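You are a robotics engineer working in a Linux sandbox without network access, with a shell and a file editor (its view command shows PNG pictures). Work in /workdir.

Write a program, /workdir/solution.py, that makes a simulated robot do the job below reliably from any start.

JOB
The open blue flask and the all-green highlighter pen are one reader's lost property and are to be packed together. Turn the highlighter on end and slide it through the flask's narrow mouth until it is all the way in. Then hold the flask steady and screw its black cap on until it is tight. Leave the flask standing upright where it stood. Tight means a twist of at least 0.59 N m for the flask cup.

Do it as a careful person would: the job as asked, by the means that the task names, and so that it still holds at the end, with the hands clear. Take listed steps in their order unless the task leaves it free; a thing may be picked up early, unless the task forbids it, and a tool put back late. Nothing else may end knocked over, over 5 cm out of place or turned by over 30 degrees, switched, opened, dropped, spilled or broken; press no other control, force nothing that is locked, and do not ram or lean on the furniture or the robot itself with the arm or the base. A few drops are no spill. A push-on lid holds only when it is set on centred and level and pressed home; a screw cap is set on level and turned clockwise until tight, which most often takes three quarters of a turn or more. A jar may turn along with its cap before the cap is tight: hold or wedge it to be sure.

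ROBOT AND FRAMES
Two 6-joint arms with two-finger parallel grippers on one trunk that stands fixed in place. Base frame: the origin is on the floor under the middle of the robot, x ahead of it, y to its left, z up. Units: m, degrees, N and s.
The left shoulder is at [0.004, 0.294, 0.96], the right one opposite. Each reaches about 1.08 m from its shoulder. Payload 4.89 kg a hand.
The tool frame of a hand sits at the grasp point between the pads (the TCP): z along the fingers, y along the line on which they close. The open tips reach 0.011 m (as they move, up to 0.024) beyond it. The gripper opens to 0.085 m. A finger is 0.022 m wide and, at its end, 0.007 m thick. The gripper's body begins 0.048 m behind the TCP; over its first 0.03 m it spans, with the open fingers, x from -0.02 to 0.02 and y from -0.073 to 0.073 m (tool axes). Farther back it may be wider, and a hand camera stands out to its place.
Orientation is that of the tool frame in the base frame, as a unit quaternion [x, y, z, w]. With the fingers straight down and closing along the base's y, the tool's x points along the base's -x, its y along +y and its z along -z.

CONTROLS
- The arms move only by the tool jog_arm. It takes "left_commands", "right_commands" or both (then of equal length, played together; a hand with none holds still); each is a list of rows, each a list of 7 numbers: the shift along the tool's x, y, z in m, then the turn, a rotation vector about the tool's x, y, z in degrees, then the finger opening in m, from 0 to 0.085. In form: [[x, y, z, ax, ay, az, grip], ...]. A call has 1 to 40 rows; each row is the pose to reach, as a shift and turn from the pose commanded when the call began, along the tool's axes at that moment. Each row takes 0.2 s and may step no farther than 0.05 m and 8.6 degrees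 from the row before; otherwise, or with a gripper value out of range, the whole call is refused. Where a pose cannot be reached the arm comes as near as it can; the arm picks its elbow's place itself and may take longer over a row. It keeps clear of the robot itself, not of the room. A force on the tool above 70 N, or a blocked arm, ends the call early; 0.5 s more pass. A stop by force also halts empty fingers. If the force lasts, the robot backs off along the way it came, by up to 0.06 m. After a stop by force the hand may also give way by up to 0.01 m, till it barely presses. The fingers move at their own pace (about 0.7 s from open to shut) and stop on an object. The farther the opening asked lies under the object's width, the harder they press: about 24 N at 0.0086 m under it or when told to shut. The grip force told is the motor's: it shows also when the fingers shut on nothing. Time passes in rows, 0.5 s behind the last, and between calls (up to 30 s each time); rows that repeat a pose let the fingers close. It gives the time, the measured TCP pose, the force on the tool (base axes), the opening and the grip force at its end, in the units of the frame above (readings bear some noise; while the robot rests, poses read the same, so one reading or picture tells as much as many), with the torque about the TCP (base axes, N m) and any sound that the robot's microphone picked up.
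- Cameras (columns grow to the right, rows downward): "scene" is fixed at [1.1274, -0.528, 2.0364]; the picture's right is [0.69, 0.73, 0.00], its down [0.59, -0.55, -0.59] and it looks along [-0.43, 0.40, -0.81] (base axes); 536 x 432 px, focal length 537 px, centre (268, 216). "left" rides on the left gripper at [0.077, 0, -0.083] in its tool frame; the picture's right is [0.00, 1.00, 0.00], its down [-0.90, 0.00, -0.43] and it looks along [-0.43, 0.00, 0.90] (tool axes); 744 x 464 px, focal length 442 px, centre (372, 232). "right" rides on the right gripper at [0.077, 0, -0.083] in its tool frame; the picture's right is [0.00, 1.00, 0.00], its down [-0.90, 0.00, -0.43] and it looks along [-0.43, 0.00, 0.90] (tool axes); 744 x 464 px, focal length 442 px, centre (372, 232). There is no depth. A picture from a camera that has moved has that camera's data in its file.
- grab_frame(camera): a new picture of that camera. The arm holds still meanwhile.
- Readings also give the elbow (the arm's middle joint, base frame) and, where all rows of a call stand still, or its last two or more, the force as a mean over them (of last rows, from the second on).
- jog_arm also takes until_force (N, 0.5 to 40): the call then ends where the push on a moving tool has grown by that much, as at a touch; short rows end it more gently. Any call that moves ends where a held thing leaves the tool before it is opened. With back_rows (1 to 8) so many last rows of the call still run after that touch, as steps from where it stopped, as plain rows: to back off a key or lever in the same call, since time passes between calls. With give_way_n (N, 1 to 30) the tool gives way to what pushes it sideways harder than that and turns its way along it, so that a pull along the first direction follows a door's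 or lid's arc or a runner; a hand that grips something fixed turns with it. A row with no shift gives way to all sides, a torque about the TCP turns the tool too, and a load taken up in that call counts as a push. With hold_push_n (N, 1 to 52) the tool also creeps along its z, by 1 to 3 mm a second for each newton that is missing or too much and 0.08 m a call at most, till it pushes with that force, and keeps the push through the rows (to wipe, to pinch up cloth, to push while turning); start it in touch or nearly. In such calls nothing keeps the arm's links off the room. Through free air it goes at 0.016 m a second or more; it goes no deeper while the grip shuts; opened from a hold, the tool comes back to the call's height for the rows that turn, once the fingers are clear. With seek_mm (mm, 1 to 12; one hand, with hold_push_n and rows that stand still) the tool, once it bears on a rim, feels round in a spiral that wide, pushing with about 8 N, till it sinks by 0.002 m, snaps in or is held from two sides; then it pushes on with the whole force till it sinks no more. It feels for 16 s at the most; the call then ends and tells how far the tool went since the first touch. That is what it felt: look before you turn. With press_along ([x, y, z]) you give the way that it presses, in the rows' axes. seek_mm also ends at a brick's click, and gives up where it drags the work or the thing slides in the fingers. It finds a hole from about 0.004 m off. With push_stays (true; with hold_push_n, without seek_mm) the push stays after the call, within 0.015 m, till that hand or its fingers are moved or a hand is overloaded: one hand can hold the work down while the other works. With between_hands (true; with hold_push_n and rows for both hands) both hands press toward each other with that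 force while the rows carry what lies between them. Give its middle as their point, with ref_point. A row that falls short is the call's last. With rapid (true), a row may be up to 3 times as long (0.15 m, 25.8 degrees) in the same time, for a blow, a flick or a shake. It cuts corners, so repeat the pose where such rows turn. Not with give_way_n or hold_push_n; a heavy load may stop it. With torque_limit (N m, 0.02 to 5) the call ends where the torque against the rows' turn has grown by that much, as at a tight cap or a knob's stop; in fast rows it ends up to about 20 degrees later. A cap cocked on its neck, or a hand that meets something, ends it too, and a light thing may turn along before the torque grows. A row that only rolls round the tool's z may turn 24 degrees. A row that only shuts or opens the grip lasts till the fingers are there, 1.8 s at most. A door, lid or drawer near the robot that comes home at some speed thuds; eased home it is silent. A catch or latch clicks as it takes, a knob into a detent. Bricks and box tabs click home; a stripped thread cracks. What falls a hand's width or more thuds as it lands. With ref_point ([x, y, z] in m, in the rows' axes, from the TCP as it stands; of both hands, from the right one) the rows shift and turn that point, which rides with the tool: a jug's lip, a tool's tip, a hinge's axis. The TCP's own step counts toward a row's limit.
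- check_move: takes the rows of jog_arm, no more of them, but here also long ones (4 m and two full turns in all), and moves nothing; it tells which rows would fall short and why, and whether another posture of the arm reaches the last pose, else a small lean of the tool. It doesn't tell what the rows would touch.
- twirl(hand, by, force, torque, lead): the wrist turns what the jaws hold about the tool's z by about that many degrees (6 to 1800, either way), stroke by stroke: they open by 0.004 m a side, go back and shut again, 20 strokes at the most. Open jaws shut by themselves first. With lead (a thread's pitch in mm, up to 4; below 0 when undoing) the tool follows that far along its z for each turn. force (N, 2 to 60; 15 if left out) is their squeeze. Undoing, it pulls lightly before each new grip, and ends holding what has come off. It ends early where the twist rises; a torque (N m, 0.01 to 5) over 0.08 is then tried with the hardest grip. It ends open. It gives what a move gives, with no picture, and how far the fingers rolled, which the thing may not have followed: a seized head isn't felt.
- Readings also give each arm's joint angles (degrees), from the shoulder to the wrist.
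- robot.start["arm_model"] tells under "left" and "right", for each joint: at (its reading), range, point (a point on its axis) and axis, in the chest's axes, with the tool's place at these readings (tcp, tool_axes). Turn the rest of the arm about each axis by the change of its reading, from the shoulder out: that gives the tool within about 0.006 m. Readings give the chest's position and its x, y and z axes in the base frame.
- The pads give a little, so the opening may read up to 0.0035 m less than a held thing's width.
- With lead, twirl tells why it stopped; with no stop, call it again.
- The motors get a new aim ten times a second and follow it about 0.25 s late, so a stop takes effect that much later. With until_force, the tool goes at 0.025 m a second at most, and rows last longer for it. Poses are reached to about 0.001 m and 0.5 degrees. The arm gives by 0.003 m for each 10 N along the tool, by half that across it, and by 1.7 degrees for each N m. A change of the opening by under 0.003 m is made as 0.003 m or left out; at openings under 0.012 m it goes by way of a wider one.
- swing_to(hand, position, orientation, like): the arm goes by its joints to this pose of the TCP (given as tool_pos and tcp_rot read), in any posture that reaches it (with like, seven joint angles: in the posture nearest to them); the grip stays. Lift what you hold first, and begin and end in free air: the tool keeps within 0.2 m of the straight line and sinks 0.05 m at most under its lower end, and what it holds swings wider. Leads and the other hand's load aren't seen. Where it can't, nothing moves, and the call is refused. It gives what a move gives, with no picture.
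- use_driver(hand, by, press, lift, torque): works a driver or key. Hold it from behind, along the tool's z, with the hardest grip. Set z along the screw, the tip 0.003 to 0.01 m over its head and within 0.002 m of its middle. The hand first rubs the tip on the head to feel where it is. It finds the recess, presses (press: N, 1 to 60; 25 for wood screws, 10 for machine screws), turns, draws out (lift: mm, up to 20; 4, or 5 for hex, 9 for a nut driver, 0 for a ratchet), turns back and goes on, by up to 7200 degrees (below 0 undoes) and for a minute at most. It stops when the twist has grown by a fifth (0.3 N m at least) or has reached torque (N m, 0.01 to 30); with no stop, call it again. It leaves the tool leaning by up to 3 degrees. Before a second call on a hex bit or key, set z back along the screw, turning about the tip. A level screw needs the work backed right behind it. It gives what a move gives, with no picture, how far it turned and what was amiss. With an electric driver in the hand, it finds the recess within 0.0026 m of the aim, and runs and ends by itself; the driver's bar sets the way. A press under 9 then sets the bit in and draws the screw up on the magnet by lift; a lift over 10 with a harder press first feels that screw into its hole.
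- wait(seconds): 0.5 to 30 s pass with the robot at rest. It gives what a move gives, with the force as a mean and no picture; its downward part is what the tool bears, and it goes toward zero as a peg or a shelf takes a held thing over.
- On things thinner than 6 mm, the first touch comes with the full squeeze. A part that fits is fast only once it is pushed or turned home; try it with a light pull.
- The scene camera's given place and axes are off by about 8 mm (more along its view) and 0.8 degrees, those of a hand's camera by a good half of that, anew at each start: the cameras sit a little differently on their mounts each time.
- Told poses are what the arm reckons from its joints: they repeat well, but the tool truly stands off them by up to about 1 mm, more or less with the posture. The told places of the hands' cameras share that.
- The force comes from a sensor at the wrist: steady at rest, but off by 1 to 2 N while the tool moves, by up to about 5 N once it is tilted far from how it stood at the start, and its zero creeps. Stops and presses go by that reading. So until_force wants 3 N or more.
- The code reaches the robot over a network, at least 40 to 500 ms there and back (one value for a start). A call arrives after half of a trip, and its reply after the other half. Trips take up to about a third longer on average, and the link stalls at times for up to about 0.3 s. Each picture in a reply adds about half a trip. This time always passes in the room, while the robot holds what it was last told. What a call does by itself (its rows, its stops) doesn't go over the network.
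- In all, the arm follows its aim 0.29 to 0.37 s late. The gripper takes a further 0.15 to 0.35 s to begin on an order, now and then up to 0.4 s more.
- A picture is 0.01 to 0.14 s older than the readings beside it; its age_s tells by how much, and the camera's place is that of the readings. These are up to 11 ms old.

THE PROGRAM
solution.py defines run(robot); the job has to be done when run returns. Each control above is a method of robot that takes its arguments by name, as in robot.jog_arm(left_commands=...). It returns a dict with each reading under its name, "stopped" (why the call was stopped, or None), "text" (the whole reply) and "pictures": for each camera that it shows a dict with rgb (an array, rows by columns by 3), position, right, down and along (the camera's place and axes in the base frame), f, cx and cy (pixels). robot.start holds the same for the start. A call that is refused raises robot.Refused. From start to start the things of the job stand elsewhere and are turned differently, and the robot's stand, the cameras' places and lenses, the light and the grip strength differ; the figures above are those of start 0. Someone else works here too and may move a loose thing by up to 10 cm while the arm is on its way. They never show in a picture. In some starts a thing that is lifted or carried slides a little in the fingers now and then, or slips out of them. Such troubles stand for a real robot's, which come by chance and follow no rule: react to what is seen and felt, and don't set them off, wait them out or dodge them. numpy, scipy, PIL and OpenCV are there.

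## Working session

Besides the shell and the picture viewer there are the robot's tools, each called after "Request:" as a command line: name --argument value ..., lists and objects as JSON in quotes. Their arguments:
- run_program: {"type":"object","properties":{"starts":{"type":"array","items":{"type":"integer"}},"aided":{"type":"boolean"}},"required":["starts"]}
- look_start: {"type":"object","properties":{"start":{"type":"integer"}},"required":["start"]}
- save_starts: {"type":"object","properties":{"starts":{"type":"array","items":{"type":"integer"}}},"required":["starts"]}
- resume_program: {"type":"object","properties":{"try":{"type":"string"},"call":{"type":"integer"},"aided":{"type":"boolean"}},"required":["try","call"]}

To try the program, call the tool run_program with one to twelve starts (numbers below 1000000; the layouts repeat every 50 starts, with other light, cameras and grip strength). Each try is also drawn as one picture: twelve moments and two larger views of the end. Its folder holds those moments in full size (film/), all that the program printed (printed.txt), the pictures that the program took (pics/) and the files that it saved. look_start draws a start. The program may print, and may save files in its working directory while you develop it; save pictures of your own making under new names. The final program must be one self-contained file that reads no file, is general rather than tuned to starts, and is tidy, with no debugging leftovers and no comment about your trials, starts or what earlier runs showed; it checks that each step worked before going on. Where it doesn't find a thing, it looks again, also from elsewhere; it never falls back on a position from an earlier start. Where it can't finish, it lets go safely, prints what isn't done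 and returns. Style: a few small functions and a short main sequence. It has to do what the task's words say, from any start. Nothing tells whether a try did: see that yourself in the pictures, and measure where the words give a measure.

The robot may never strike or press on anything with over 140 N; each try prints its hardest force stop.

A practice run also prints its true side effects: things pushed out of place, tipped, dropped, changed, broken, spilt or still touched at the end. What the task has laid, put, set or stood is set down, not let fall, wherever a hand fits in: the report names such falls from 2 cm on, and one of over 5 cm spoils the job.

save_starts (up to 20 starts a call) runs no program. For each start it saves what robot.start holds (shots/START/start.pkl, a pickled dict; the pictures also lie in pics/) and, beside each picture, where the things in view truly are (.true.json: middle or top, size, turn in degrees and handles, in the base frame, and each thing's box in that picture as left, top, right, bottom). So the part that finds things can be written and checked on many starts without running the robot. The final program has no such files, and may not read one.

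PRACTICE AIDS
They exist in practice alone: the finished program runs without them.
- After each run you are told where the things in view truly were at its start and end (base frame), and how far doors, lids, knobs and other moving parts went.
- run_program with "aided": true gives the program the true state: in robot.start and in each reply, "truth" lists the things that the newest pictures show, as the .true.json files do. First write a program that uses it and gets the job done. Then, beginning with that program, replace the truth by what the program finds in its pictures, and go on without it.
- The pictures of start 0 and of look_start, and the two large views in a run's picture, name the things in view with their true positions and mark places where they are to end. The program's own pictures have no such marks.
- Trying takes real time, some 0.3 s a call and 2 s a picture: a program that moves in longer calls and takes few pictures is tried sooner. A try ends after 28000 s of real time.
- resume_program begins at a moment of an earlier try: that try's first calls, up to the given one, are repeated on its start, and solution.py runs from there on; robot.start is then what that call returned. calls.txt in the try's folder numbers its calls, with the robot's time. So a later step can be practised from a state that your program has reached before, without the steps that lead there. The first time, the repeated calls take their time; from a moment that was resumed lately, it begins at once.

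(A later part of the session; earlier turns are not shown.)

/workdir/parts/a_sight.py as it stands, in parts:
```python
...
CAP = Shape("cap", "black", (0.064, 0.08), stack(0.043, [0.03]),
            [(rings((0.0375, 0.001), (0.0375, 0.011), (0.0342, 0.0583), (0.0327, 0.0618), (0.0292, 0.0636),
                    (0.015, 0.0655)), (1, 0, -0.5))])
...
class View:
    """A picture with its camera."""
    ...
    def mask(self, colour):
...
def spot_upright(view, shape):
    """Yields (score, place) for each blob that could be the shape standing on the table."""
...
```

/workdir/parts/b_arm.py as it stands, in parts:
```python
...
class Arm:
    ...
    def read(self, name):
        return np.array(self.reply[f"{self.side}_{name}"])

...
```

```bash
cd /workdir && cat parts/c_job.py
```

```text
# ---------------------------------------------------------------- the job

PEN_OPENING = 0.046
PEN_SLANTS = ((-20, 0), (-20, 0.025), (-40, 0), (-40, 0.025), (20, 0), (20, -0.025))  # pitch, offset along the pen
CAP_GRIP, FLASK_GRIP = 0.034, 0.13
UPRIGHT_REACH = 0.78
SNUG, TIGHT = 0.18, 0.66
SEATED = 0.0033
VEERS = (0, -25, 25, -50, 0, -25, 25)  # each new attempt at a step looks from another side
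SWEEP = np.array([(x, y, TABLE) for x in (0.42, 0.82) for y in (-0.65, -0.25, 0.15)])


def raising_turn(cap, yaw, pitch):
    """The quarter turn of a hand's pitch that raises a fallen cap's top, or 0 if the table is in the way of it."""
    turn = 90 * np.sign(-pitch if cap[4] == 180 else np.cos(np.radians(yaw - cap[3])))
    return turn if abs(pitch + turn) < 68 else 0


def from_near_side(yaw, pitch):
    """Whether a leaning hand keeps its wrist away from what stands farther back on the table."""
    return tool_axes(yaw, pitch)[0, 2] > -0.3


class Job:
    """Both arms, and what is known of the things on the table."""

    def __init__(self, robot):
        self.robot = robot
        self.left, self.right = Arm(robot, "left"), Arm(robot, "right")
        views = [View(picture) for picture in robot.start["pictures"].values()]
        self.places = {shape.name: found[0] for shape in (FLASK, CAP, PEN) if (found := spot(views, shape))}
        self.clutter, self.flask_shape, self.twist, self.veer = NO_BALLS, FLASK, 0.0, 0
        self.cap_home = self.last_over_mouth = self.empty_tint = None

    # -------- getting about

    def obstacles(self, arm, but=None):
        standing = [FLASK] if len(self.right.load) or self.flask_shape is CAPPED_FLASK else [FLASK, CAP]
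        return np.vstack([(self.left if arm is self.right else self.right).balls()]
                         + [balls_over(shape, self.places[shape.name]) for shape in standing
                            if shape.name != but and shape.name in self.places])

    def go(self, arm, options, touching=None, shun=NO_BALLS):
        return arm.go(options, self.obstacles(arm), self.obstacles(arm, but=touching), shun)

    def go_to_look(self, arm, poses, shun=NO_BALLS):
        self.go(arm, [[pose] for pose in poses if arm.has_way_out(pose)], shun=shun)

    def park(self, arm):
        """Takes a hand aside, and farther out if the flask stands on its side."""
        near = np.r_[0.42, -0.5 * arm.mirror, 1.18, 0, 0]
        far = np.r_[0.3, -0.78 * arm.mirror, 1.18, -50 * arm.mirror, 0]
        crowded = "flask" in self.places and apart(near, self.places["flask"]) < 0.3
        self.go(arm, [[far], [near]] if crowded else [[near], [far]])

    # -------- looking

    def flask_hides(self, target, pose):
        sight = np.linspace(pose[:3] + tool_axes(*pose[3:]) @ CAMERA, target, 12)
        return "flask" in self.places and gap_between(np.c_[sight, np.linspace(0, 0.05, 12)],
                                                      balls_over(FLASK, self.places["flask"])) < 0

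    def look_for(self, shape, arm, target):
        """Looks at a place from above, or aslant for the flask once the cap hides its top."""
        pitches = (25, 40) if shape is CAPPED_FLASK else (0, 20, -20)
        yaws = fan(arm.outward(target) + self.veer, 45)
        poses = [viewpoint(target, yaw, pitch, 0.47, 20) for pitch in pitches for yaw in yaws]
        self.go_to_look(arm, [pose for pose in poses if not self.flask_hides(target, pose)] or poses)
        return arm.look()

    def leads(self, shape, arm):
        """Yields places where a thing may be: where it last was, where the room's camera shows it, then a sweep."""
        if shape.name in self.places:
            yield self.places[shape.name]
        self.park(arm)
        yield from spot([View(self.robot.grab_frame(camera="scene")["pictures"]["scene"])], shape)[:2]
        start = self.places.get(shape.name, arm.pose)
        for target in sorted(SWEEP * [1, arm.mirror, 1], key=lambda target: apart(target, start)):
            yield from spot([self.look_for(shape, arm, target)], shape)[:1]

    def search(self, shape, arm):
        """Measures a thing with a hand's camera and notes what lies round it; gives its place, or None."""
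        for lead in self.leads(shape, arm):
            for _ in range(3):
                view = self.look_for(shape, arm, at_height(lead, shape.balls[:, 2].mean()))
                place = measure(view, shape)
                if place is None:
                    break
                if apart(place, lead) < 0.05:
                    self.places[shape.name], self.clutter = place, clutter_round(view, shape, place)
                    return place
                lead = place
        return None

    def find(self, shape, arm):
        place = self.search(shape, arm)
        require(place is not None, f"the {shape.name} is not to be seen")
        return place

    def see_again(self, shape, arm):
        """Measures a thing from where the hand stands; gives its new place."""
        place = measure(arm.look(), shape, self.places[shape.name])
        require(place is not None, f"the {shape.name} is no longer where it was")
        self.places[shape.name] = place
        return place

    def check_unmoved(self, shape, arm):
        share, place = refine(arm.look(), shape, self.places[shape.name])
        note("unmoved", shape.name, share, place - self.places[shape.name])
        least = 0.04 if shape is CAP else 0.25
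        require(share > least and apart(place, self.places[shape.name]) < 0.015, f"the {shape.name} has been moved")

    def view_mouth(self, side):
        """A picture of the flask's mouth from close by, with the right hand turned far to one side (1 or -1)."""
        arm, mouth = self.right, at_height(self.places["flask"], FLASK_HEIGHT)
        self.go_to_look(arm, [viewpoint(mouth, arm.outward(mouth) + self.veer + side * turn, pitch,
                                        0.21 + abs(pitch) / 400, 14 + max(pitch, 0) / 2.5, 25 * side)
                              for turn in (120, 84, 48, 0) for pitch in (0, 15, -15, 30, -30, 45)])
        return arm.look()

    def peer_in(self):
        """A picture down the flask's neck, as nearly straight as the right arm's reach allows."""
        arm, mouth = self.right, at_height(self.places["flask"], FLASK_HEIGHT)
        self.go_to_look(arm, [viewpoint(mouth, yaw, pitch, 0.21, slant)
                              for pitch, slant in ((0, 7), (-20, 27), (-35, 35), (-50, 35))
                              for yaw in fan(arm.outward(mouth) + self.veer, 30, 150)])
        return arm.look()

    def calibrate(self):
        """Learns how the right camera sits on its mount, and how the empty flask looks, from three views."""
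        views = [self.view_mouth(1), self.peer_in(), self.view_mouth(-1)]
        ways = leeway(0.1 * LEVEL, mount=np.diag([0.004] * 3 + [0.008] * 3))
        pose, change, share = fit(views, FLASK, self.places["flask"], ways, (90, 60, 40, 20, 10, 5, 3))
        note("calibrate", pose[:3], change, share)
        require(share > 0.3, "the views of the flask do not agree")
        self.places["flask"], self.right.mount = np.r_[pose[:3], 0, 0], self.right.mount + change
        self.empty_tint = lining_tint(views[1].remounted(change), self.places["flask"])

    def face_flask(self, yaw, aside=0, shun=NO_BALLS):
        """Takes the right hand to where its camera has the whole flask in view."""
        middle = at_height(self.places["flask"], 0.16)
        self.go_to_look(self.right, [viewpoint(middle, way, pitch, 0.45, 14, aside)
                                     for pitch in (30, 45) for way in fan(yaw + self.veer, 15, 90)], shun)

    def watch_flask(self, aside=0):
        """Faces the flask from the side, clear of the left hand's way to it."""
        flask = self.places["flask"]
        outward = heading(self.left.outward(flask))
        left_way = [(*at_height(flask, 0.37) - back * outward, 0.1) for back in (0, 0.12, 0.24)]
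        self.face_flask(90, aside, np.array(left_way))

    def cap_gap(self, seat):
        """How far the cap's rim is seen to stand above a seat on the flask; infinite if no side shows it."""
        gap, tried = np.inf, NO_BALLS
        for yaw in (60, 15, 105):
            self.face_flask(yaw, shun=tried)
            view = self.right.look()
            share, flask = refine(view, CAPPED_FLASK, self.places["flask"])
            cap, _, cap_share = fit([view], CAP, at_height(flask, seat), leeway(0.01 * UP, 0.05 * LEVEL))
            note("cap_is_on", share, flask, cap[2] - TABLE, np.degrees(cap[3:]), cap_share)
            if min(share, cap_share) > 0.4:
                gap = min(gap, cap[2] - TABLE - seat + 0.04 * np.linalg.norm(cap[3:]))
            if gap < SEATED:
                break
            tried = np.vstack([tried, np.r_[self.right.pose[:3], 0.12]])
        return gap

    # -------- taking hold and letting go

    def approach(self, arm, shape, watcher, options, shun=NO_BALLS):
        """Takes a hand to the beginning of a move at a thing, and looks that the thing is still there."""
        for _ in range(4):
            before = self.places[shape.name]
            poses = self.go(arm, options(before), shape.name, shun)
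            place = self.see_again(shape, watcher)
            require(place[4] == before[4], f"the {shape.name} does not lie as it did")
            if apart(place, before) < 0.012 and abs(np.sin(np.radians(place[3] - before[3]))) < 0.14:
                return [shifted(pose, place[:3] - before[:3]) for pose in poses]
        raise Trouble(f"the {shape.name} does not stay put")

    def grasp(self, arm, shape, watcher, options, shun):
        """Feels its way round a thing, looks that it is still there and shuts the fingers on it."""
        arm.set_grip(PEN_OPENING if shape is PEN else OPEN)
        poses = self.approach(arm, shape, watcher, options, shun)
        if not arm.move(*poses, until_force=4):
            require(np.linalg.norm(arm.pose[:3] - poses[-1][:3]) < 0.02, f"something is in the way to the {shape.name}")
            arm.move(drawn_back(arm.pose, 0.002))
        self.check_unmoved(shape, watcher)
        arm.set_grip(0.0)
        note("grasp", shape.name, arm.read("width"))
        arm.check_holds(shape)
        arm.taken_at = arm.pose

    def pick_up(self, arm, shape, options):
        self.grasp(arm, shape, arm, options, self.clutter)
        balls = balls_over(shape, self.places[shape.name])
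        arm.load = np.c_[(balls[:, :3] - arm.pose[:3]) @ arm.axes, balls[:, 3]]
        arm.reach(shifted(arm.pose, 0.06 * UP), step=0.015)
        arm.check_holds(shape)

    def release(self, arm):
        """Opens the fingers where they are and takes the hand clear; at full stretch it has to lean back first."""
        arm.load, arm.taken_at = NO_BALLS, None
        arm.set_grip(PEN_OPENING if arm.read("width") < 0.055 else OPEN)
        if abs(arm.pose[4]) < 3 and apart(arm.pose, arm.base) > UPRIGHT_REACH:
            arm.move(*(np.r_[arm.pose[:3], arm.outward(arm.pose), pitch] for pitch in (0, 15)))
        arm.move(drawn_back(arm.pose, 0.07), step=0.015)
        self.park(arm)
        arm.set_grip(OPEN)

    def put_back(self, arm):
        """Sets down what a hand still carries where it was taken up, and takes the hand clear."""
        if len(arm.load):
            arm.move(shifted(arm.pose, 0.07 * UP), step=0.015)
            if arm.set_grip(0.0) > 0.008:
                self.go(arm, [[shifted(arm.taken_at, 0.08 * UP)]])
                arm.move(arm.taken_at, until_force=3)
        self.release(arm)

    # -------- the flask

    def get_bearings(self):
        self.park(self.left)
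        self.find(FLASK, self.right)
        self.calibrate()

    def flask_grips(self, flask):
        grips = [np.r_[at_height(flask, FLASK_GRIP) - 0.005 * heading(yaw), yaw, pitch]
                 for pitch in (70, 60) for yaw in fan(self.left.outward(flask), 15, 105)]
        return [[drawn_back(grip, 0.09), grip] for grip in grips]

    def hold_flask(self):
        self.watch_flask(aside=-24)
        flask = self.see_again(self.flask_shape, self.right)
        screwing = [np.r_[at_height(flask, CAP_SLID_ON + CAP_GRIP), yaw, 0] for yaw in fan(0, 45)]
        right_way = np.nan_to_num(self.right.balls(*screwing)) + [0, 0, 0, 0.02]
        self.grasp(self.left, self.flask_shape, self.right, self.flask_grips, right_way)

    # -------- the highlighter

    def pen_grips(self, pen):
        """The leaning fingers take the pen at its middle or, short of room, nearer the end that is to be on top."""
        options = []
        for pitch, offset in PEN_SLANTS:
            for yaw in sorted(fan(pen[3], 180, 360), key=lambda yaw: abs(yaw - self.left.outward(pen))):
                pinch = np.r_[at_height(pen, PEN_RADIUS) + offset * heading(yaw), yaw, pitch]
                grip = drawn_back(pinch, (finger_drop(pitch) + 0.0015 - PEN_RADIUS) / np.cos(np.radians(pitch)))
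                options.append([viewpoint(pen, yaw, pitch, 0.23, 22), drawn_back(grip, 0.03), grip])
        return options

    def pen_slides(self, flask):
        """Raised by a quarter turn, the hand holds the pen on end over the mouth and goes down to the rim."""
        arm, options = self.left, []
        pitch = arm.taken_at[4] - 90 * np.sign(arm.taken_at[4])
        facing = [arm.outward(flask) + turn for turn in ((0,) if pitch > 0 else (180, -180))]
        for yaw in np.transpose([fan(yaw, 15, 105) for yaw in facing]).flat:
            over = flask[:3] - arm.load_centre(np.r_[0, 0, 0, yaw, pitch])
            options.append([np.r_[at_height(over, FLASK_HEIGHT + height), yaw, pitch]
                            for height in (0.125, finger_drop(pitch) + 0.004)])
        return options

    def pen_stray(self):
        """How far the hanging pen's lower part is seen to be off from where it should hang."""
        middle, yaw = self.left.load_centre(self.left.pose), self.left.pose[3]
        ways = leeway([0.01 * heading(yaw), 0.01 * UP, 0.002 * heading(yaw + 90)], 0.2 * heading(yaw + 90))
        pen, _, share = fit([self.right.look()], PEN, middle, ways, (40, 20, 10, 5, 3))
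        note("hang", 1000 * (pen[:3] - middle), np.degrees(pen[3:]), share)
        require(share > 0.4 and np.linalg.norm(pen[3:]) < 0.35, "the highlighter hangs askew in the fingers")
        return (placed(-0.035 * UP, pen) - middle) * [1, 1, 0]

    def slide_pen_in(self):
        arm = self.left
        self.watch_flask()
        poses = self.approach(arm, FLASK, self.right, self.pen_slides)
        self.last_over_mouth = PEN
        arm.check_holds(PEN)
        stray = self.pen_stray()
        arm.reach(shifted(poses[0], -stray))
        arm.reach(shifted(poses[1], -stray), until_force=4)
        self.check_unmoved(FLASK, self.right)
        arm.set_grip(PEN_OPENING)
        require(arm.reply.get("heard"), "the highlighter was not heard to land in the flask")
        self.release(arm)
        require(all(apart(place, self.places["flask"]) > 0.2 for place in spot([self.right.look()], PEN)),
                "the highlighter seems to lie beside the flask")

    def pack_pen(self):
        """A highlighter that left the fingers over the mouth may have dropped in already."""
        self.park(self.right)
        if self.search(PEN, self.left) is None:
            require(self.last_over_mouth is PEN, "the highlighter is not to be seen")
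            self.park(self.left)
            tint = lining_tint(self.peer_in(), self.places["flask"])
            note("tint", tint, self.empty_tint)
            require(tint > self.empty_tint + 0.03, "the highlighter is seen neither on the table nor in the flask")
        else:
            self.last_over_mouth = None
            self.pick_up(self.left, PEN, self.pen_grips)
            self.slide_pen_in()

    # -------- the cap

    def cap_leans(self):
        """A far flask can be reached from above only by a leaning hand."""
        near = apart(self.places["flask"], self.right.base) < UPRIGHT_REACH
        return (0, -10, 10, -20, 20) if near else (15, -15, 25, -25)

    def cap_grips(self, cap):
        return [[viewpoint(at_height(cap, 0.03), yaw, pitch, 0.21, 22),
                 *(np.r_[at_height(cap, height), yaw, pitch] for height in (0.09, CAP_GRIP))]
                for pitch in self.cap_leans() for yaw in fan(self.right.outward(cap), 20)]

    def fallen_cap_grips(self, cap, may_shift):
        """Grips for a quarter turn come first; others serve only to shift the cap to a better place."""
        slants = [(yaw, pitch) for pitch in (-50, 40, -65, 25, 15, -15)
                  for yaw in fan(cap[3], 30 if cap[4] == 180 else 180, 360) if from_near_side(yaw, pitch)]
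        turning = [slant for slant in slants if raising_turn(cap, *slant)]
        shifting = [slant for slant in slants if may_shift and not raising_turn(cap, *slant)]
        grips = [np.r_[at_height(cap, 0.032), slant] for slant in turning + shifting]
        return [[viewpoint(grip, *grip[3:], 0.21, 12), grip] for grip in grips]

    def turning_sites(self):
        """Bare places near where the cap first stood, the handiest first."""
        home, flask = self.cap_home, self.places["flask"]
        sites = bare_sites(self.look_for(CAP, self.right, home), home, self.places["cap"])
        return sorted(sites, key=lambda site: abs(apart(site, self.right.base) - 0.55) + abs(site[0] - home[0])
                      - min(apart(site, flask), 0.3))[:8]

    def cap_landings(self, sites, turn):
        """Ways to set the held cap down, turned, that leave room for the next grip; those that stay low come first."""
        arm, cap = self.right, self.places["cap"]
        yaw, pitch = arm.pose[3:]
        next_pitch = -turn / 2 * (cap[4] == 180) if turn else -45 * np.sign(np.cos(np.radians(yaw - cap[3])))
        downs = [np.r_[at_height(site, 0.026), way, pitch + turn] for site in sites for way in fan(yaw, 30, 360)
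                 if from_near_side(way, pitch + turn) and from_near_side(way, next_pitch)]
        return [[*start, np.r_[at_height(down, 0.1), down[3], 0], raised(down, TABLE + 0.06), down,
                 drawn_back(down, 0.07), np.r_[down[:4], next_pitch]] for start in ([arm.pose], []) for down in downs]

    def turn_cap(self, may_shift):
        """Takes the fallen cap and sets it down again so that it can be taken anew; tells whether it was turned."""
        arm, sites = self.right, self.turning_sites()
        self.pick_up(arm, CAP, lambda cap: self.fallen_cap_grips(cap, may_shift))
        turn = raising_turn(self.places["cap"], *arm.pose[3:])
        upright, above, down = self.go(arm, self.cap_landings(sites, turn), "cap", self.clutter)[-5:-2]
        arm.reach(upright, above)
        arm.move(down, until_force=3)
        self.places["cap"][:2] = down[:2]
        self.release(arm)
        return turn != 0

    def stand_cap_up(self):
        """Finds the cap and, if it has fallen over, stands it on its rim by quarter turns; gives its place."""
        turned = True
        for _ in range(6):
            cap = self.find(CAP, self.right)
            if self.cap_home is None:
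                self.cap_home = cap[:3].copy()
            if cap[4] == 0:
                return cap
            turned = self.turn_cap(may_shift=turned)
        raise Trouble("the cap does not stand")

    def over_flask(self, pitches, first):
        """Takes the right hand to the first pose of a way down on the flask, its camera turned from the left hand."""
        flask = self.places["flask"]
        yaws = sorted(fan(self.right.outward(flask), 20), key=lambda yaw: abs(yaw - self.left.pose[3] - 30))
        options = [[first(yaw, pitch), *(np.r_[at_height(flask, height), yaw, pitch] for height in (0.3, 0.236))]
                   for pitch in pitches for yaw in yaws]
        return self.go(self.right, options, touching="flask")

    def line_cap_up(self):
        """Sees the mouth from close by and holds the cap over it; gives the pose at which the cap would be on."""
        arm, mouth = self.right, at_height(self.places["flask"], FLASK_HEIGHT)
        self.last_over_mouth = CAP
        self.over_flask([arm.taken_at[4]], lambda yaw, pitch: viewpoint(mouth, yaw, pitch, 0.18, 7))
        arm.check_holds(CAP)
        share, flask = refine(arm.look(), FLASK, self.places["flask"])
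        note("stage", flask[:3], share)
        require(share > 0.3, "the flask's mouth is not to be seen")
        self.places["flask"] = flask
        rim = arm.load_centre(arm.pose) - 0.03 * UP
        above, low = (shifted(arm.pose, at_height(flask, height) - rim)
                      for height in (FLASK_HEIGHT + 0.03, CAP_SLID_ON - 0.008))
        for _ in range(2):  # the second move takes out what the first one left over
            arm.reach(above)
        return low

    def set_cap_on(self):
        """Lowers the cap over the neck; if it meets the rim, feels round till it sinks."""
        arm, low = self.right, self.line_cap_up()
        arm.move(low, until_force=4)
        note("down", arm.pose[:3] - low[:3])
        if arm.pose[2] > low[2] + 0.035:
            arm.check_holds(CAP)
            arm.move(arm.pose, hold_push_n=10, seek_mm=6, press_along=(-UP @ arm.axes).tolist())
            note("seek", arm.pose[:3] - low[:3])
            arm.move(np.r_[arm.pose[:2], low[2], arm.pose[3:]], until_force=4)
            note("down", arm.pose[:3] - low[:3])
        arm.check_holds(CAP)
        require(arm.pose[2] < low[2] + 0.035, "the cap did not slide over the neck")
        arm.load, self.flask_shape, self.last_over_mouth = NO_BALLS, CAPPED_FLASK, None
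        arm.ease_off()

    def cap_flask(self):
        """The flask is held before the cap is taken up, unless the cap stands in the left hand's way."""
        if self.flask_shape is CAPPED_FLASK:
            return
        out_of_the_way = self.stand_cap_up()[1] < self.places["flask"][1] - 0.13
        if out_of_the_way:
            self.hold_flask()
        self.pick_up(self.right, CAP, self.cap_grips)
        if not out_of_the_way:
            self.hold_flask()
        self.set_cap_on()

    def regrip_cap(self):
        """Winds the open hand back as far as it goes and takes the cap again; gives the torque felt with no load."""
        arm, grip = self.right, at_height(self.places["flask"], CAP_SLID_ON + CAP_GRIP - 0.002)
        arm.reach(np.r_[grip, arm.pose[3], 0])
        arm.reach(np.r_[grip, arm.pose[3] + arm.read("joint angles")[6] + 160, 0])
        arm.reach(np.r_[grip, arm.pose[3], 0])
        idle = arm.read("ft_torque")[2]
        arm.set_grip(0.0)
        arm.check_holds(CAP)
        return idle

    def screw_stroke(self):
        """Turns the cap, finely once it is snug, till the wrist runs out or the cap is tight; tells whether it is."""
        arm, idle = self.right, self.regrip_cap()
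        twists, self.twist = [0.0, 0.0], 0.0
        while self.twist < TIGHT:
            angle, push, wrist_limit = (3, 30, 165) if max(twists[-2:]) > SNUG else (12, 8, 110)
            if arm.read("joint angles")[6] > wrist_limit:
                break
            arm.roll(angle, hold_push_n=push)
            note("turn", arm.pose, arm.read("ft_torque"), arm.read("wrist_force"), [t.get('yaw') for t in arm.reply.get('truth', []) if 'flask' in t['name']])
            require(not arm.reply["stopped"], "the right hand was stopped while turning")
            twists.append(arm.read("ft_torque")[2] - idle)
            self.twist = sorted(twists)[-3]  # a twist counts once three readings have reached it
        arm.ease_off()
        return self.twist >= TIGHT

    def tighten_cap(self):
        if self.left.taken_at is None:
            self.hold_flask()
            over = at_height(self.places["flask"], 0.31)
            way_down = self.over_flask(self.cap_leans(), lambda yaw, pitch: np.r_[over, yaw, pitch])
            self.right.reach(*way_down, until_force=4)
        require(any(self.screw_stroke() for _ in range(5)), "the cap does not get tight")
        self.release(self.right)
        self.release(self.left)

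    def screw_cap(self):
        if self.twist < TIGHT:
            self.tighten_cap()
        gap = self.cap_gap(CAP_SCREWED_ON)
        require(np.isfinite(gap), "the cap is not to be seen on the flask")
        if gap >= SEATED:
            self.twist = 0.0
            raise Trouble("the cap sits too high")
        self.park(self.right)

    # -------- setbacks

    def take_stock(self):
        """Finds the flask anew. A cap that slipped over the mouth may have dropped into place."""
        if self.last_over_mouth is CAP and self.cap_gap(CAP_SLID_ON) < SEATED:
            self.flask_shape = CAPPED_FLASK
        self.find(self.flask_shape, self.right)

    def attempt(self, step, veer):
        """Runs a step and tells whether it worked; if it did not, both hands let go safely."""
        self.veer = veer
        if succeeds(self.robot, step):
            return True
        for arm in (self.right, self.left):
            succeeds(self.robot, self.put_back, arm)
        succeeds(self.robot, self.take_stock)
        return False


def succeeds(robot, action, *arguments):
    try:
        action(*arguments)
    except (Trouble, robot.Refused) as trouble:
        print("Trouble:", trouble)
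        return False
    return True


def run(robot):
    job = Job(robot)
    steps = [("finding the flask", job.get_bearings),
             ("putting the highlighter in the flask", job.pack_pen),
             ("setting the cap on", job.cap_flask),
             ("screwing the cap tight", job.screw_cap)]
    for number, (_, step) in enumerate(steps):
        if not any(job.attempt(step, veer) for veer in VEERS):
            print("Not done:", "; ".join(name for name, _ in steps[number:]))
            return
    print(f"Done: the highlighter is in the flask and the cap is tight at {job.twist:.2f} N m.")
```

```bash
cd /workdir && cut -c1-170 runs/046_start704/calls.txt | sed -n 60,140p; ls runs/046_start704/pics | wc -l; ls runs/046_start704/pics | head -80
```

```text
60 127.5 s check_move
61 131.7 s jog_arm
62 135.9 s jog_arm
63 136.1 s grab_frame
64 136.4 s grab_frame
65 138.0 s jog_arm
66 143.3 s jog_arm
67 143.5 s grab_frame
68 146.1 s jog_arm
69 148.2 s jog_arm
70 150.6 s jog_arm
71 150.8 s check_move
72 154.4 s jog_arm
73 157.8 s jog_arm
74 160.5 s jog_arm
75 160.7 s grab_frame
76 160.9 s check_move
77 165.6 s jog_arm
78 165.8 s grab_frame
79 166.2 s check_move
80 169.3 s jog_arm
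81 169.5 s grab_frame
82 170.0 s check_move
83 174.2 s jog_arm
84 174.4 s grab_frame
85 174.9 s check_move
86 180.6 s jog_arm
87 180.8 s grab_frame
88 181.4 s check_move
89 185.9 s jog_arm
90 186.1 s grab_frame
91 186.7 s check_move
92 192.2 s jog_arm
93 192.4 s grab_frame
94 192.9 s check_move
95 197.1 s jog_arm
96 197.3 s grab_frame
97 199.6 s jog_arm
98 201.9 s jog_arm
99 202.1 s check_move
100 205.5 s jog_arm
101 208.8 s jog_arm
102 210.8 s jog_arm
103 212.9 s jog_arm
104 215.1 s jog_arm
105 215.3 s check_move
106 217.9 s jog_arm
107 220.0 s jog_arm
108 220.3 s check_move
109 224.8 s jog_arm
110 225.1 s grab_frame
111 225.5 s check_move
112 230.0 s jog_arm
113 230.1 s grab_frame
114 230.6 s check_move
115 234.5 s jog_arm
116 234.7 s grab_frame
117 235.1 s check_move
118 239.6 s jog_arm
119 239.7 s grab_frame
120 240.2 s check_move
121 243.8 s jog_arm
122 247.0 s jog_arm
123 247.2 s grab_frame
124 247.8 s check_move
125 252.5 s jog_arm
126 252.7 s grab_frame
127 253.4 s check_move
128 259.1 s jog_arm
129 259.3 s grab_frame
130 259.7 s check_move
131 263.9 s jog_arm
132 264.1 s grab_frame
133 266.4 s jog_arm
134 268.6 s jog_arm
135 268.8 s check_move
136 272.5 s jog_arm
137 276.1 s jog_arm
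138 278.2 s jog_arm
139 280.2 s jog_arm
140 282.5 s jog_arm
152
000_left.json
000_left.png
000_right.json
000_right.png
000_scene.json
000_scene.png
006_right.json
006_right.png
010_right.json
010_right.png
014_right.json
014_right.png
018_right.json
018_right.png
024_left.json
024_left.png
031_left.json
031_left.png
034_left.json
034_left.png
056_right.json
056_right.png
063_left.json
063_left.png
069_left.json
069_left.png
072_left.json
072_left.png
082_right.json
082_right.png
083_right.json
083_right.png
087_right.json
087_right.png
096_right.json
096_right.png
100_scene.json
100_scene.png
103_right.json
103_right.png
106_right.json
106_right.png
110_right.json
110_right.png
114_right.json
114_right.png
117_right.json
117_right.png
121_right.json
121_right.png
137_right.json
137_right.png
140_scene.json
140_scene.png
143_right.json
143_right.png
146_right.json
146_right.png
151_right.json
151_right.png
154_right.json
154_right.png
158_right.json
158_right.png
161_right.json
161_right.png
177_right.json
177_right.png
180_scene.json
180_scene.png
183_right.json
183_right.png
186_right.json
186_right.png
189_right.json
189_right.png
194_right.json
194_right.png
197_right.json
197_right.png
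```

```bash
cd /workdir && cut -c1-200 runs/046_start708/calls.txt | grep -n -i "left the\|stopp" | head -30;  cut -c1-200 runs/046_start708/calls.txt | sed -n 100,150p; ls runs/046_start708/pics | wc -l
```

```text
100 220.2 s jog_arm
101 222.3 s jog_arm
102 225.1 s jog_arm
103 227.4 s jog_arm
104 227.7 s check_move
105 232.1 s jog_arm
106 234.8 s jog_arm
107 237.2 s jog_arm
108 239.5 s jog_arm
109 239.8 s check_move
110 244.1 s jog_arm
111 248.4 s jog_arm
112 250.5 s jog_arm
113 250.9 s check_move
114 255.2 s jog_arm
115 255.4 s grab_frame
116 256.0 s check_move
117 259.9 s jog_arm
118 260.2 s grab_frame
119 260.7 s check_move
120 266.0 s jog_arm
121 266.4 s grab_frame
122 266.9 s check_move
123 271.8 s jog_arm
124 272.1 s grab_frame
125 272.8 s check_move
126 276.7 s jog_arm
127 277.0 s grab_frame
128 277.5 s check_move
129 281.4 s jog_arm
130 281.7 s grab_frame
131 282.3 s check_move
132 287.0 s jog_arm
133 287.3 s grab_frame
134 288.3 s check_move
135 291.9 s jog_arm
136 292.2 s grab_frame
137 294.5 s jog_arm
138 294.9 s check_move
139 298.8 s jog_arm
140 302.7 s jog_arm
141 303.2 s grab_frame
142 310.3 s jog_arm
143 310.6 s grab_frame
144 313.4 s jog_arm
145 315.5 s jog_arm
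146 317.4 s check_move
147 321.6 s jog_arm
148 325.5 s jog_arm
149 328.4 s jog_arm
150 330.6 s jog_arm
218
```

```bash
cd /workdir && cat > sheet.py <<'E'
import sys,cv2,numpy as np
d=sys.argv[1]; out=sys.argv[2]; names=sys.argv[3:]
ims=[]
for n in names:
    im=cv2.imread(f"{d}/pics/{n}.png"); im=cv2.resize(im,(496,310)); cv2.putText(im,n,(5,20),0,0.6,(0,255,255),2); ims.append(im)
while len(ims)%3: ims.append(np.zeros_like(ims[0]))
cv2.imwrite(out,np.vstack([np.hstack(ims[i:i+3]) for i in range(0,len(ims),3)]))
E
python sheet.py runs/046_start704 s704.png 000_scene 000_right 006_right 096_right 100_scene 103_right 106_right 110_right 114_right 117_right 121_right 137_right
ls runs/046_start708/pics | grep png | tr '\n' ' '; cat mk.sh fin.sh; cat parts/z_dev.py | head -60
```

```text
000_left.png 000_right.png 000_scene.png 006_right.png 011_right.png 015_right.png 019_right.png 025_left.png 032_left.png 035_left.png 054_right.png 060_left.png 064_left.png 069_left.png 073_left.png 083_right.png 084_right.png 088_right.png 098_right.png 101_right.png 105_right.png 111_right.png 113_right.png 120_right.png 123_right.png 146_right.png 149_right.png 153_right.png 156_right.png 159_right.png 163_scene.png 166_right.png 169_right.png 175_right.png 177_right.png 195_right.png 199_right.png 204_right.png 207_right.png 212_right.png 214_right.png 236_right.png 240_right.png 243_right.png 246_right.png 249_right.png 253_right.png 258_right.png 260_right.png 267_right.png 269_right.png 288_right.png 292_right.png 296_right.png 299_right.png 302_right.png 305_right.png 311_right.png 313_right.png 319_right.png 321_right.png 344_right.png 347_right.png 350_right.png 353_right.png 356_right.png 360_right.png 363_right.png 368_right.png 371_right.png 387_right.png 390_right.png 395_right.png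 398_right.png 404_right.png 406_right.png 427_right.png 430_right.png 433_right.png 437_right.png 440_right.png 443_right.png 446_right.png 451_right.png 453_right.png 469_right.png 472_right.png 477_right.png 479_right.png 495_right.png 498_right.png 503_right.png 505_right.png 511_right.png 513_right.png 532_right.png 535_right.png 538_right.png 541_right.png 544_right.png 547_right.png 552_right.png 554_right.png 561_right.png 563_right.png 582_right.png 585_right.png 589_right.png 592_right.png cd /workdir; cat parts/a_sight.py parts/b_arm.py parts/c_job.py parts/z_dev.py > solution.py; for a in "$@"; do echo "$a" >> solution.py; done; python -c "import ast;ast.parse(open('solution.py').read())"
cd /workdir; cat parts/a_sight.py parts/b_arm.py parts/c_job.py | grep -v '^ *note(' > solution.py; python -c "import ast;ast.parse(open('solution.py').read())"; awk 'length>120{print FILENAME": "FNR": "length}' solution.py; wc solution.py


import pickle, sys, traceback
np.set_printoptions(precision=4, suppress=True, linewidth=200)
LOG = []
NOTES = open('notes.txt', 'w')
CLOCK = [0, 0]
def note(*a):
    print(f"[{CLOCK[1]}|{CLOCK[0]:.0f}]", *[np.round(x, 4) if isinstance(x, (float, np.floating, np.ndarray)) else x for x in a], file=NOTES, flush=True)
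class Spy:
    def __init__(s, robot):
        s.robot, s.start, s.Refused, s.seen, s.rel = robot, robot.start, robot.Refused, {}, {}
        s.last = robot.start
        s.watch(robot.start)
    def watch(s, r):
        if 'time_s' in r: CLOCK[0] = r['time_s']
        if r.get('stopped'): note('STOP', r['stopped'][:75])
        if r.get('heard'): note('HEARD', r['heard'])
        for t in r.get('truth') or []:
            n = t['name']
            if n not in ('highlighter', 'vacuum flask', 'flask cup', 'marker pen'): continue
            c = np.array(t['centre']); side = 'left' if n == 'highlighter' else 'right'
            st = np.r_[c, t.get('tilt') or 0]
            if f'{side}_tool_pos' in r and n in ('highlighter', 'flask cup'):
                R = Rotation.from_quat(r[f'{side}_tcp_rot']).as_matrix(); rel = R.T @ (c - r[f'{side}_tool_pos'])
                if np.linalg.norm(rel) < 0.07 and 0.008 < r[f'{side}_width'] < (0.022 if side == 'left' else 0.079):
                    if n not in s.rel or np.abs(rel - s.rel[n]).max() > 0.0016:
                        note('  T held', n, rel * 1000, 'tilt', t.get('tilt'), 'pitch', round(np.degrees(np.arctan2(-R[2, 0], -R[2, 2])), 1), 'z', c[2]); s.rel[n] = rel
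                    s.seen[n] = st
                    continue
                s.rel.pop(n, None)
            if n not in s.seen or np.abs(st - s.seen[n])[:3].max() > 0.0015 or abs(st[3] - s.seen[n][3]) > 1.5:
                note('  T', 'MOVED' if n in s.seen else 'at', n, c, 'yaw', t.get('yaw'), 'tilt', t.get('tilt'), *(['from', s.seen[n][:3], 'L', r.get('left_tool_pos'), 'R', r.get('right_tool_pos')] if n in s.seen else [])); s.seen[n] = st
    def __getattr__(s, name):
        def call(**kw):
            CLOCK[1] += 1
            r = getattr(s.robot, name)(**kw)
            if name == 'check_move':
                bad = [k for k in r if 'fall short' in k]
                if bad: note('check_move no:', str(r[bad[0]])[:170])
                return r
            s.watch(r)
            if name == 'grab_frame':
                fr = [f.name for f in traceback.extract_stack()[:-1] if f.name not in ('look', 'run', 'inner', '<module>') and f.name[0]!='_'][-3:]
                LOG.append(dict(tag=f'{CLOCK[1]} ' + '/'.join(fr), cam=kw['camera'], pic=r['pictures'][kw['camera']], truth=r.get('truth'),
                                reply={k: v for k, v in s.last.items() if k not in ('pictures', 'arm_model')}, mount=JOB[0].right.mount.copy() if JOB else None))
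            else: s.last = r
            return r
        return call
JOB = []
_init = Job.__init__
def _spy_init(self, robot):
    _init(self, robot); JOB[:] = [self]
Job.__init__ = _spy_init
_go = Arm.go
def _spy_go(self, *a, **k):
    p = _go(self, *a, **k); note('go', self.side, traceback.extract_stack()[-3].name, np.round(p[0], 3)); return p
Arm.go = _spy_go
inner = run
_T = Trouble.__init__
```

View /workdir/s704.png

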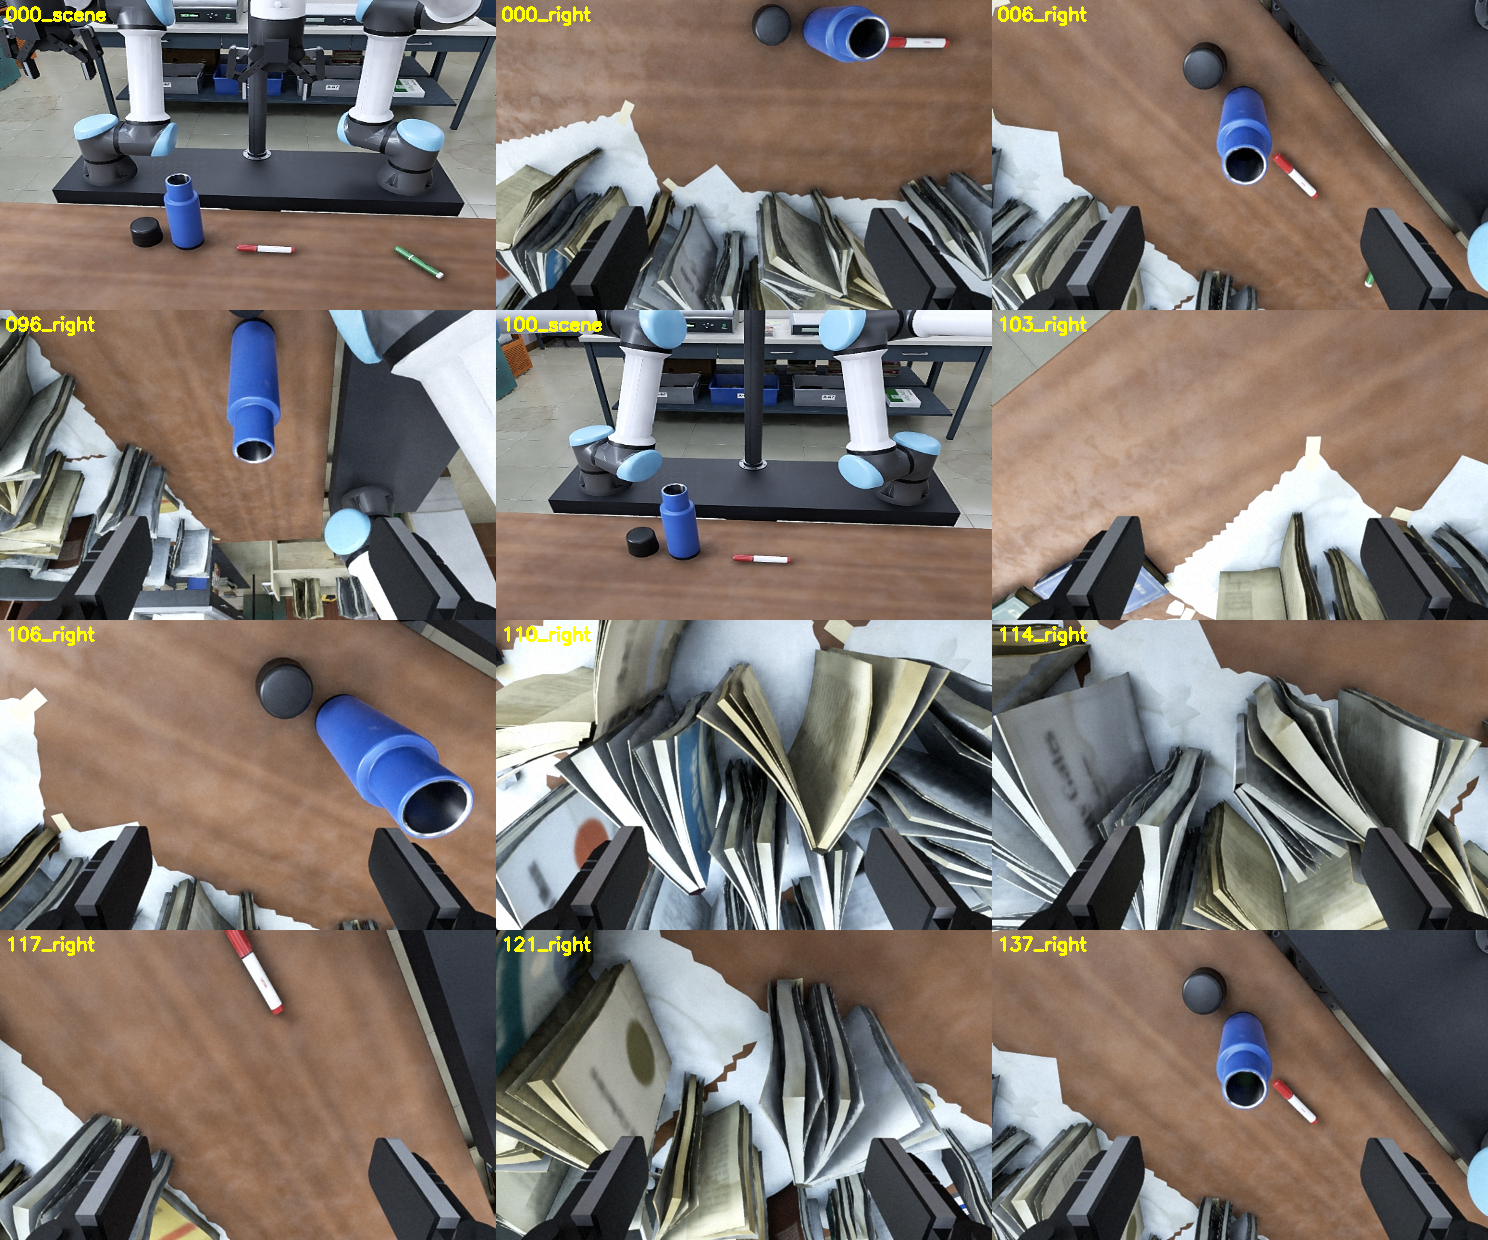

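```bash
cd /workdir && cat > dbg704.py <<'E'
import sys,json,cv2,numpy as np
src=open('parts/a_sight.py').read()
def note(*a): print('   ',*[np.round(x,3) if not isinstance(x,str) else x for x in a])
exec(src)
def load(d,n):
    j=json.load(open(f'{d}/pics/{n}.json')); im=cv2.imread(f'{d}/pics/{n}.png')[:,:,::-1]
    return j,im
d=sys.argv[1]; tiles=[]
for n in sys.argv[2:]:
    j,im=load(d,n)
    if not tiles: print(j)
    p=dict(j); p['rgb']=im
    v=View(p)
    print(n,[(round(s,2),np.round(pl,3)) for s,pl in spot_upright(v,CAP)])
    m=v.mask('black'); o=im[:,:,::-1].copy(); o[m>0]=(0,0,255)
    w=v.mask('wood'); o2=im[:,:,::-1].copy(); o2[w>0]=(0,255,255)
    tiles.append(np.hstack([cv2.resize(x,(600,400)) for x in (o,o2)]))
cv2.imwrite('dbg.png',np.vstack(tiles))
E
python dbg704.py runs/046_start704 000_scene 000_right 106_right 137_right
```

```text
{'position': [0.9934, 0.0516, 1.5722], 'right': [-0.056, 0.9984, 0.0], 'down': [0.5927, 0.0333, -0.8047], 'along': [-0.8035, -0.0451, -0.5937], 'f': 460.2, 'cx': 268.0, 'cy': 216.0, 'age_s': 0.019}
000_scene [(np.float64(0.37), array([ 0.331, -0.225,  0.75 ,  0.   ,  0.   ])), (np.float64(0.11), array([0.371, 0.07 , 0.75 , 0.   , 0.   ])), (np.float64(0.15), array([0.398, 0.387, 0.75 , 0.   , 0.   ])), (np.float64(0.08), array([0.382, 0.419, 0.75 , 0.   , 0.   ]))]
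000_right [(np.float64(0.15), array([ 0.31 , -0.188,  0.75 ,  0.   ,  0.   ])), (np.float64(0.09), array([ 0.339, -0.061,  0.75 ,  0.   ,  0.   ])), (np.float64(0.09), array([0.359, 0.058, 0.75 , 0.   , 0.   ])), (np.float64(0.0), array([ 0.662, -0.747,  0.75 ,  0.   ,  0.   ])), (np.float64(0.08), array([0.69 , 0.241, 0.75 , 0.   , 0.   ])), (np.float64(0.0), array([ 0.828, -0.765,  0.75 ,  0.   ,  0.   ])), (np.float64(0.01), array([ 0.76 , -0.116,  0.75 ,  0.   ,  0.   ])), (np.float64(0.0), array([0.881, 0.187, 0.75 , 0.   , 0.   ])), (np.float64(0.0), array([ 0.914, -0.36 ,  0.75 ,  0.   ,  0.   ])), (np.float64(0.0), array([ 1.002, -0.18 ,  0.75 ,  0.   ,  0.   ]))]
106_right [(np.float64(0.43), array([ 0.16 , -0.077,  0.75 ,  0.   ,  0.   ])), (np.float64(0.19), array([ 0.308, -0.188,  0.75 ,  0.   ,  0.   ])), (np.float64(0.03), array([0.163, 0.009, 0.75 , 0.   , 0.   ])), (np.float64(0.14), array([0.352, 0.116, 0.75 , 0.   , 0.   ])), (np.float64(0.01), array([ 0.732, -0.49 ,  0.75 ,  0.   ,  0.   ])), (np.float64(0.08), array([0.498, 0.125, 0.75 , 0.   , 0.   ])), (np.float64(0.13), array([ 0.744, -0.212,  0.75 ,  0.   ,  0.   ])), (np.float64(0.28), array([ 0.734, -0.106,  0.75 ,  0.   ,  0.   ])), (np.float64(0.4), array([0.689, 0.146, 0.75 , 0.   , 0.   ]))]
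137_right [(np.float64(0.42), array([ 0.312, -0.249,  0.75 ,  0.   ,  0.   ])), (np.float64(0.09), array([0.182, 0.121, 0.75 , 0.   , 0.   ])), (np.float64(0.21), array([ 0.393, -0.049,  0.75 ,  0.   ,  0.   ])), (np.float64(0.0), array([ 0.79 , -0.433,  0.75 ,  0.   ,  0.   ])), (np.float64(0.05), array([0.358, 0.057, 0.75 , 0.   , 0.   ])), (np.float64(0.0), array([ 0.79, -0.21,  0.75,  0.  ,  0.  ])), (np.float64(0.0), array([ 0.866, -0.364,  0.75 ,  0.   ,  0.   ])), (np.float64(0.0), array([ 0.931, -0.304,  0.75 ,  0.   ,  0.   ])), (np.float64(0.05), array([0.276, 0.384, 0.75 , 0.   , 0.   ])), (np.float64(0.13), array([0.713, 0.141, 0.75 , 0.   , 0.   ])), (np.float64(0.0), array([0.853, 0.025, 0.75 , 0.   , 0.   ])), (np.float64(0.0), array([0.913, 0.04 , 0.75 , 0.   , 0.   ]))]
```

View /workdir/dbg.png

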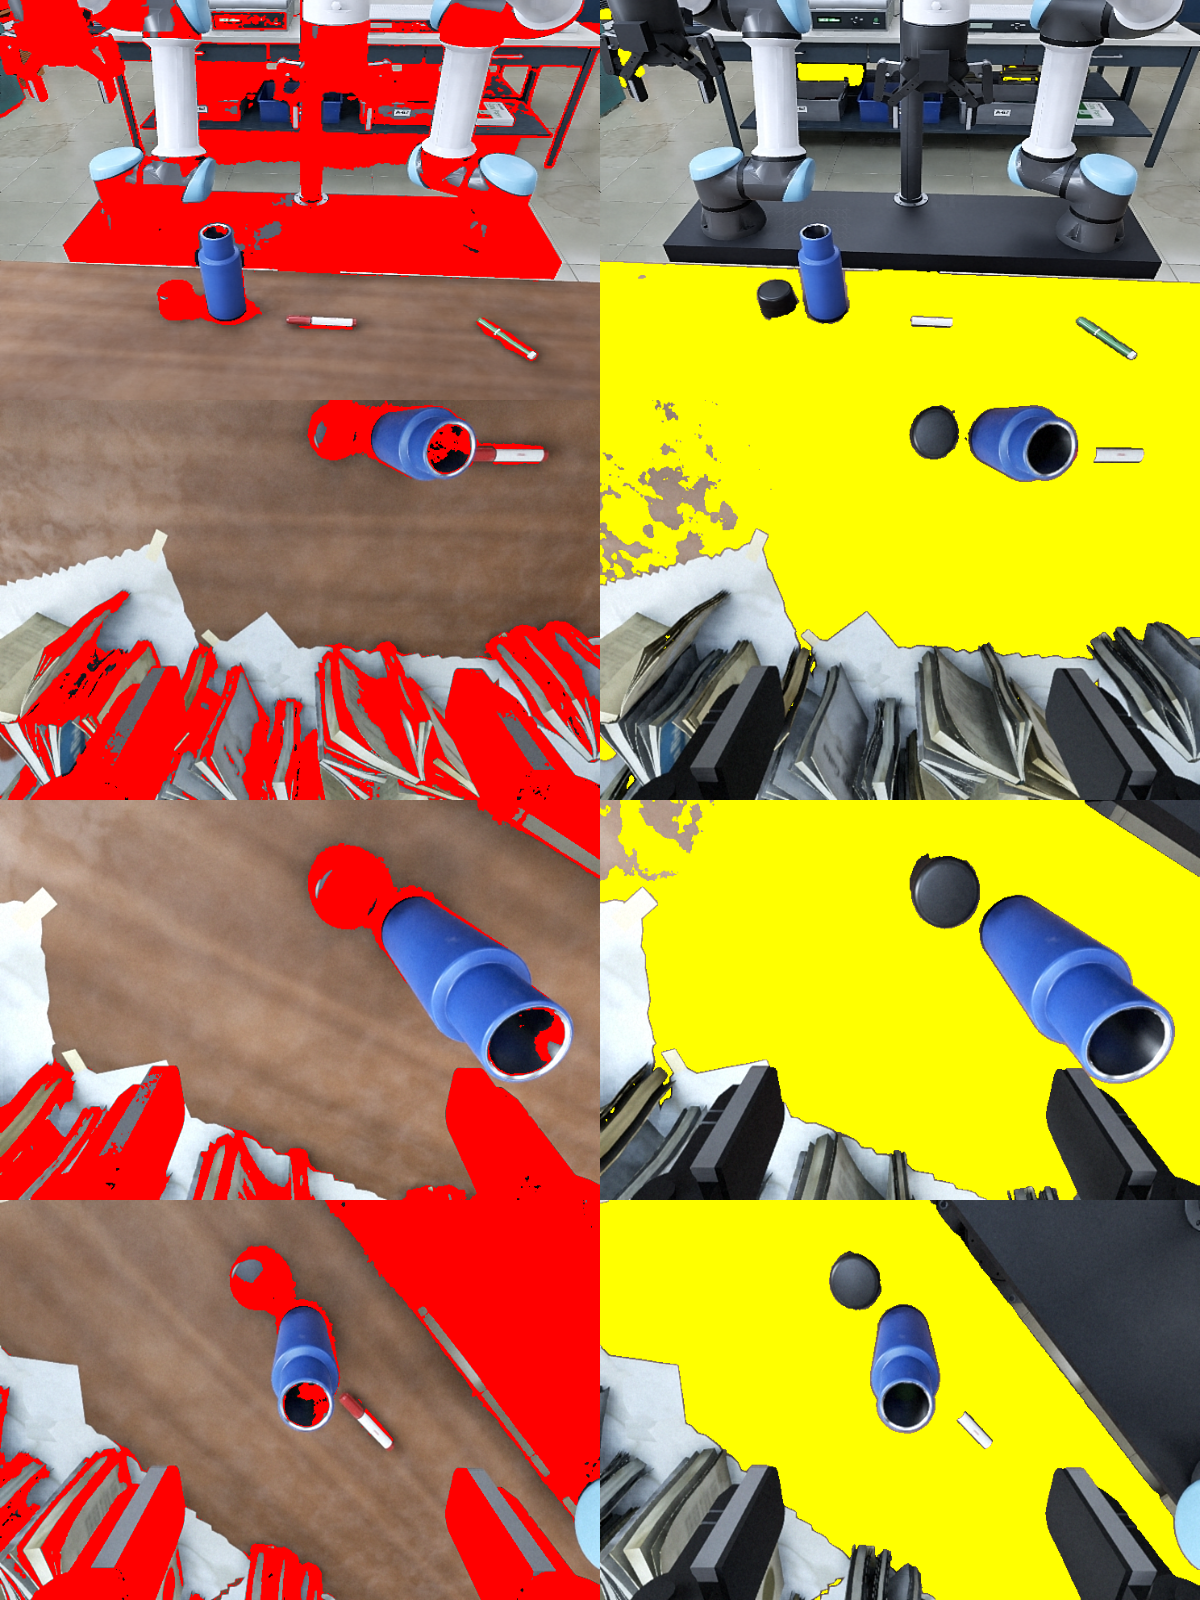

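```bash
cd /workdir && python sheet.py runs/046_start708 s708.png 101_right 111_right 113_right 120_right 123_right 146_right 166_right 169_right 175_right 177_right 199_right 204_right 207_right 212_right 214_right; python sheet.py runs/046_start708 s708b.png 236_right 243_right 246_right 258_right 260_right 267_right 269_right 296_right 299_right 311_right 313_right 319_right 321_right 353_right 356_right; sed -n 60,120p parts/z_dev.py; ls; ls shots | wc -l
```

```text
_T = Trouble.__init__
def _spy_T(self, *a):
    _T(self, *a); note('TROUBLE', *a)
Trouble.__init__ = _spy_T
def run(robot):
    try:
        inner(Spy(robot))
    finally:
        pickle.dump(LOG, open('log.pkl', 'wb'))
__pycache__
caps.pkl
dbg.png
dbg704.py
dev.py
ed.py
ev.sh
fin.sh
kin.py
m.png
m1.png
m2.png
m_hand.png
m_scene0.png
m_scene10.png
m_scene20.png
mk.sh
mkfault.py
old
parts
pics
plan.py
rep.py
runs
s704.png
s708.png
s708b.png
sheet.py
shots
show.py
solution.py
start0
t2.py
t3.py
t303.py
t45.py
t535.py
t630.py
tcal.py
tcal2.py
tcap.py
tchk.py
tclut.py
tdbg.py
tfar.py
tin.py
tin2.py
tinv.py
tinv2.py
tpen.py
tpen2.py
tplan.py
tprobe.py
tretry.py
tshare.py
tside.py
tslip.py
tstage.py
tsweep.py
vis0.py
vis1.py
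50
```

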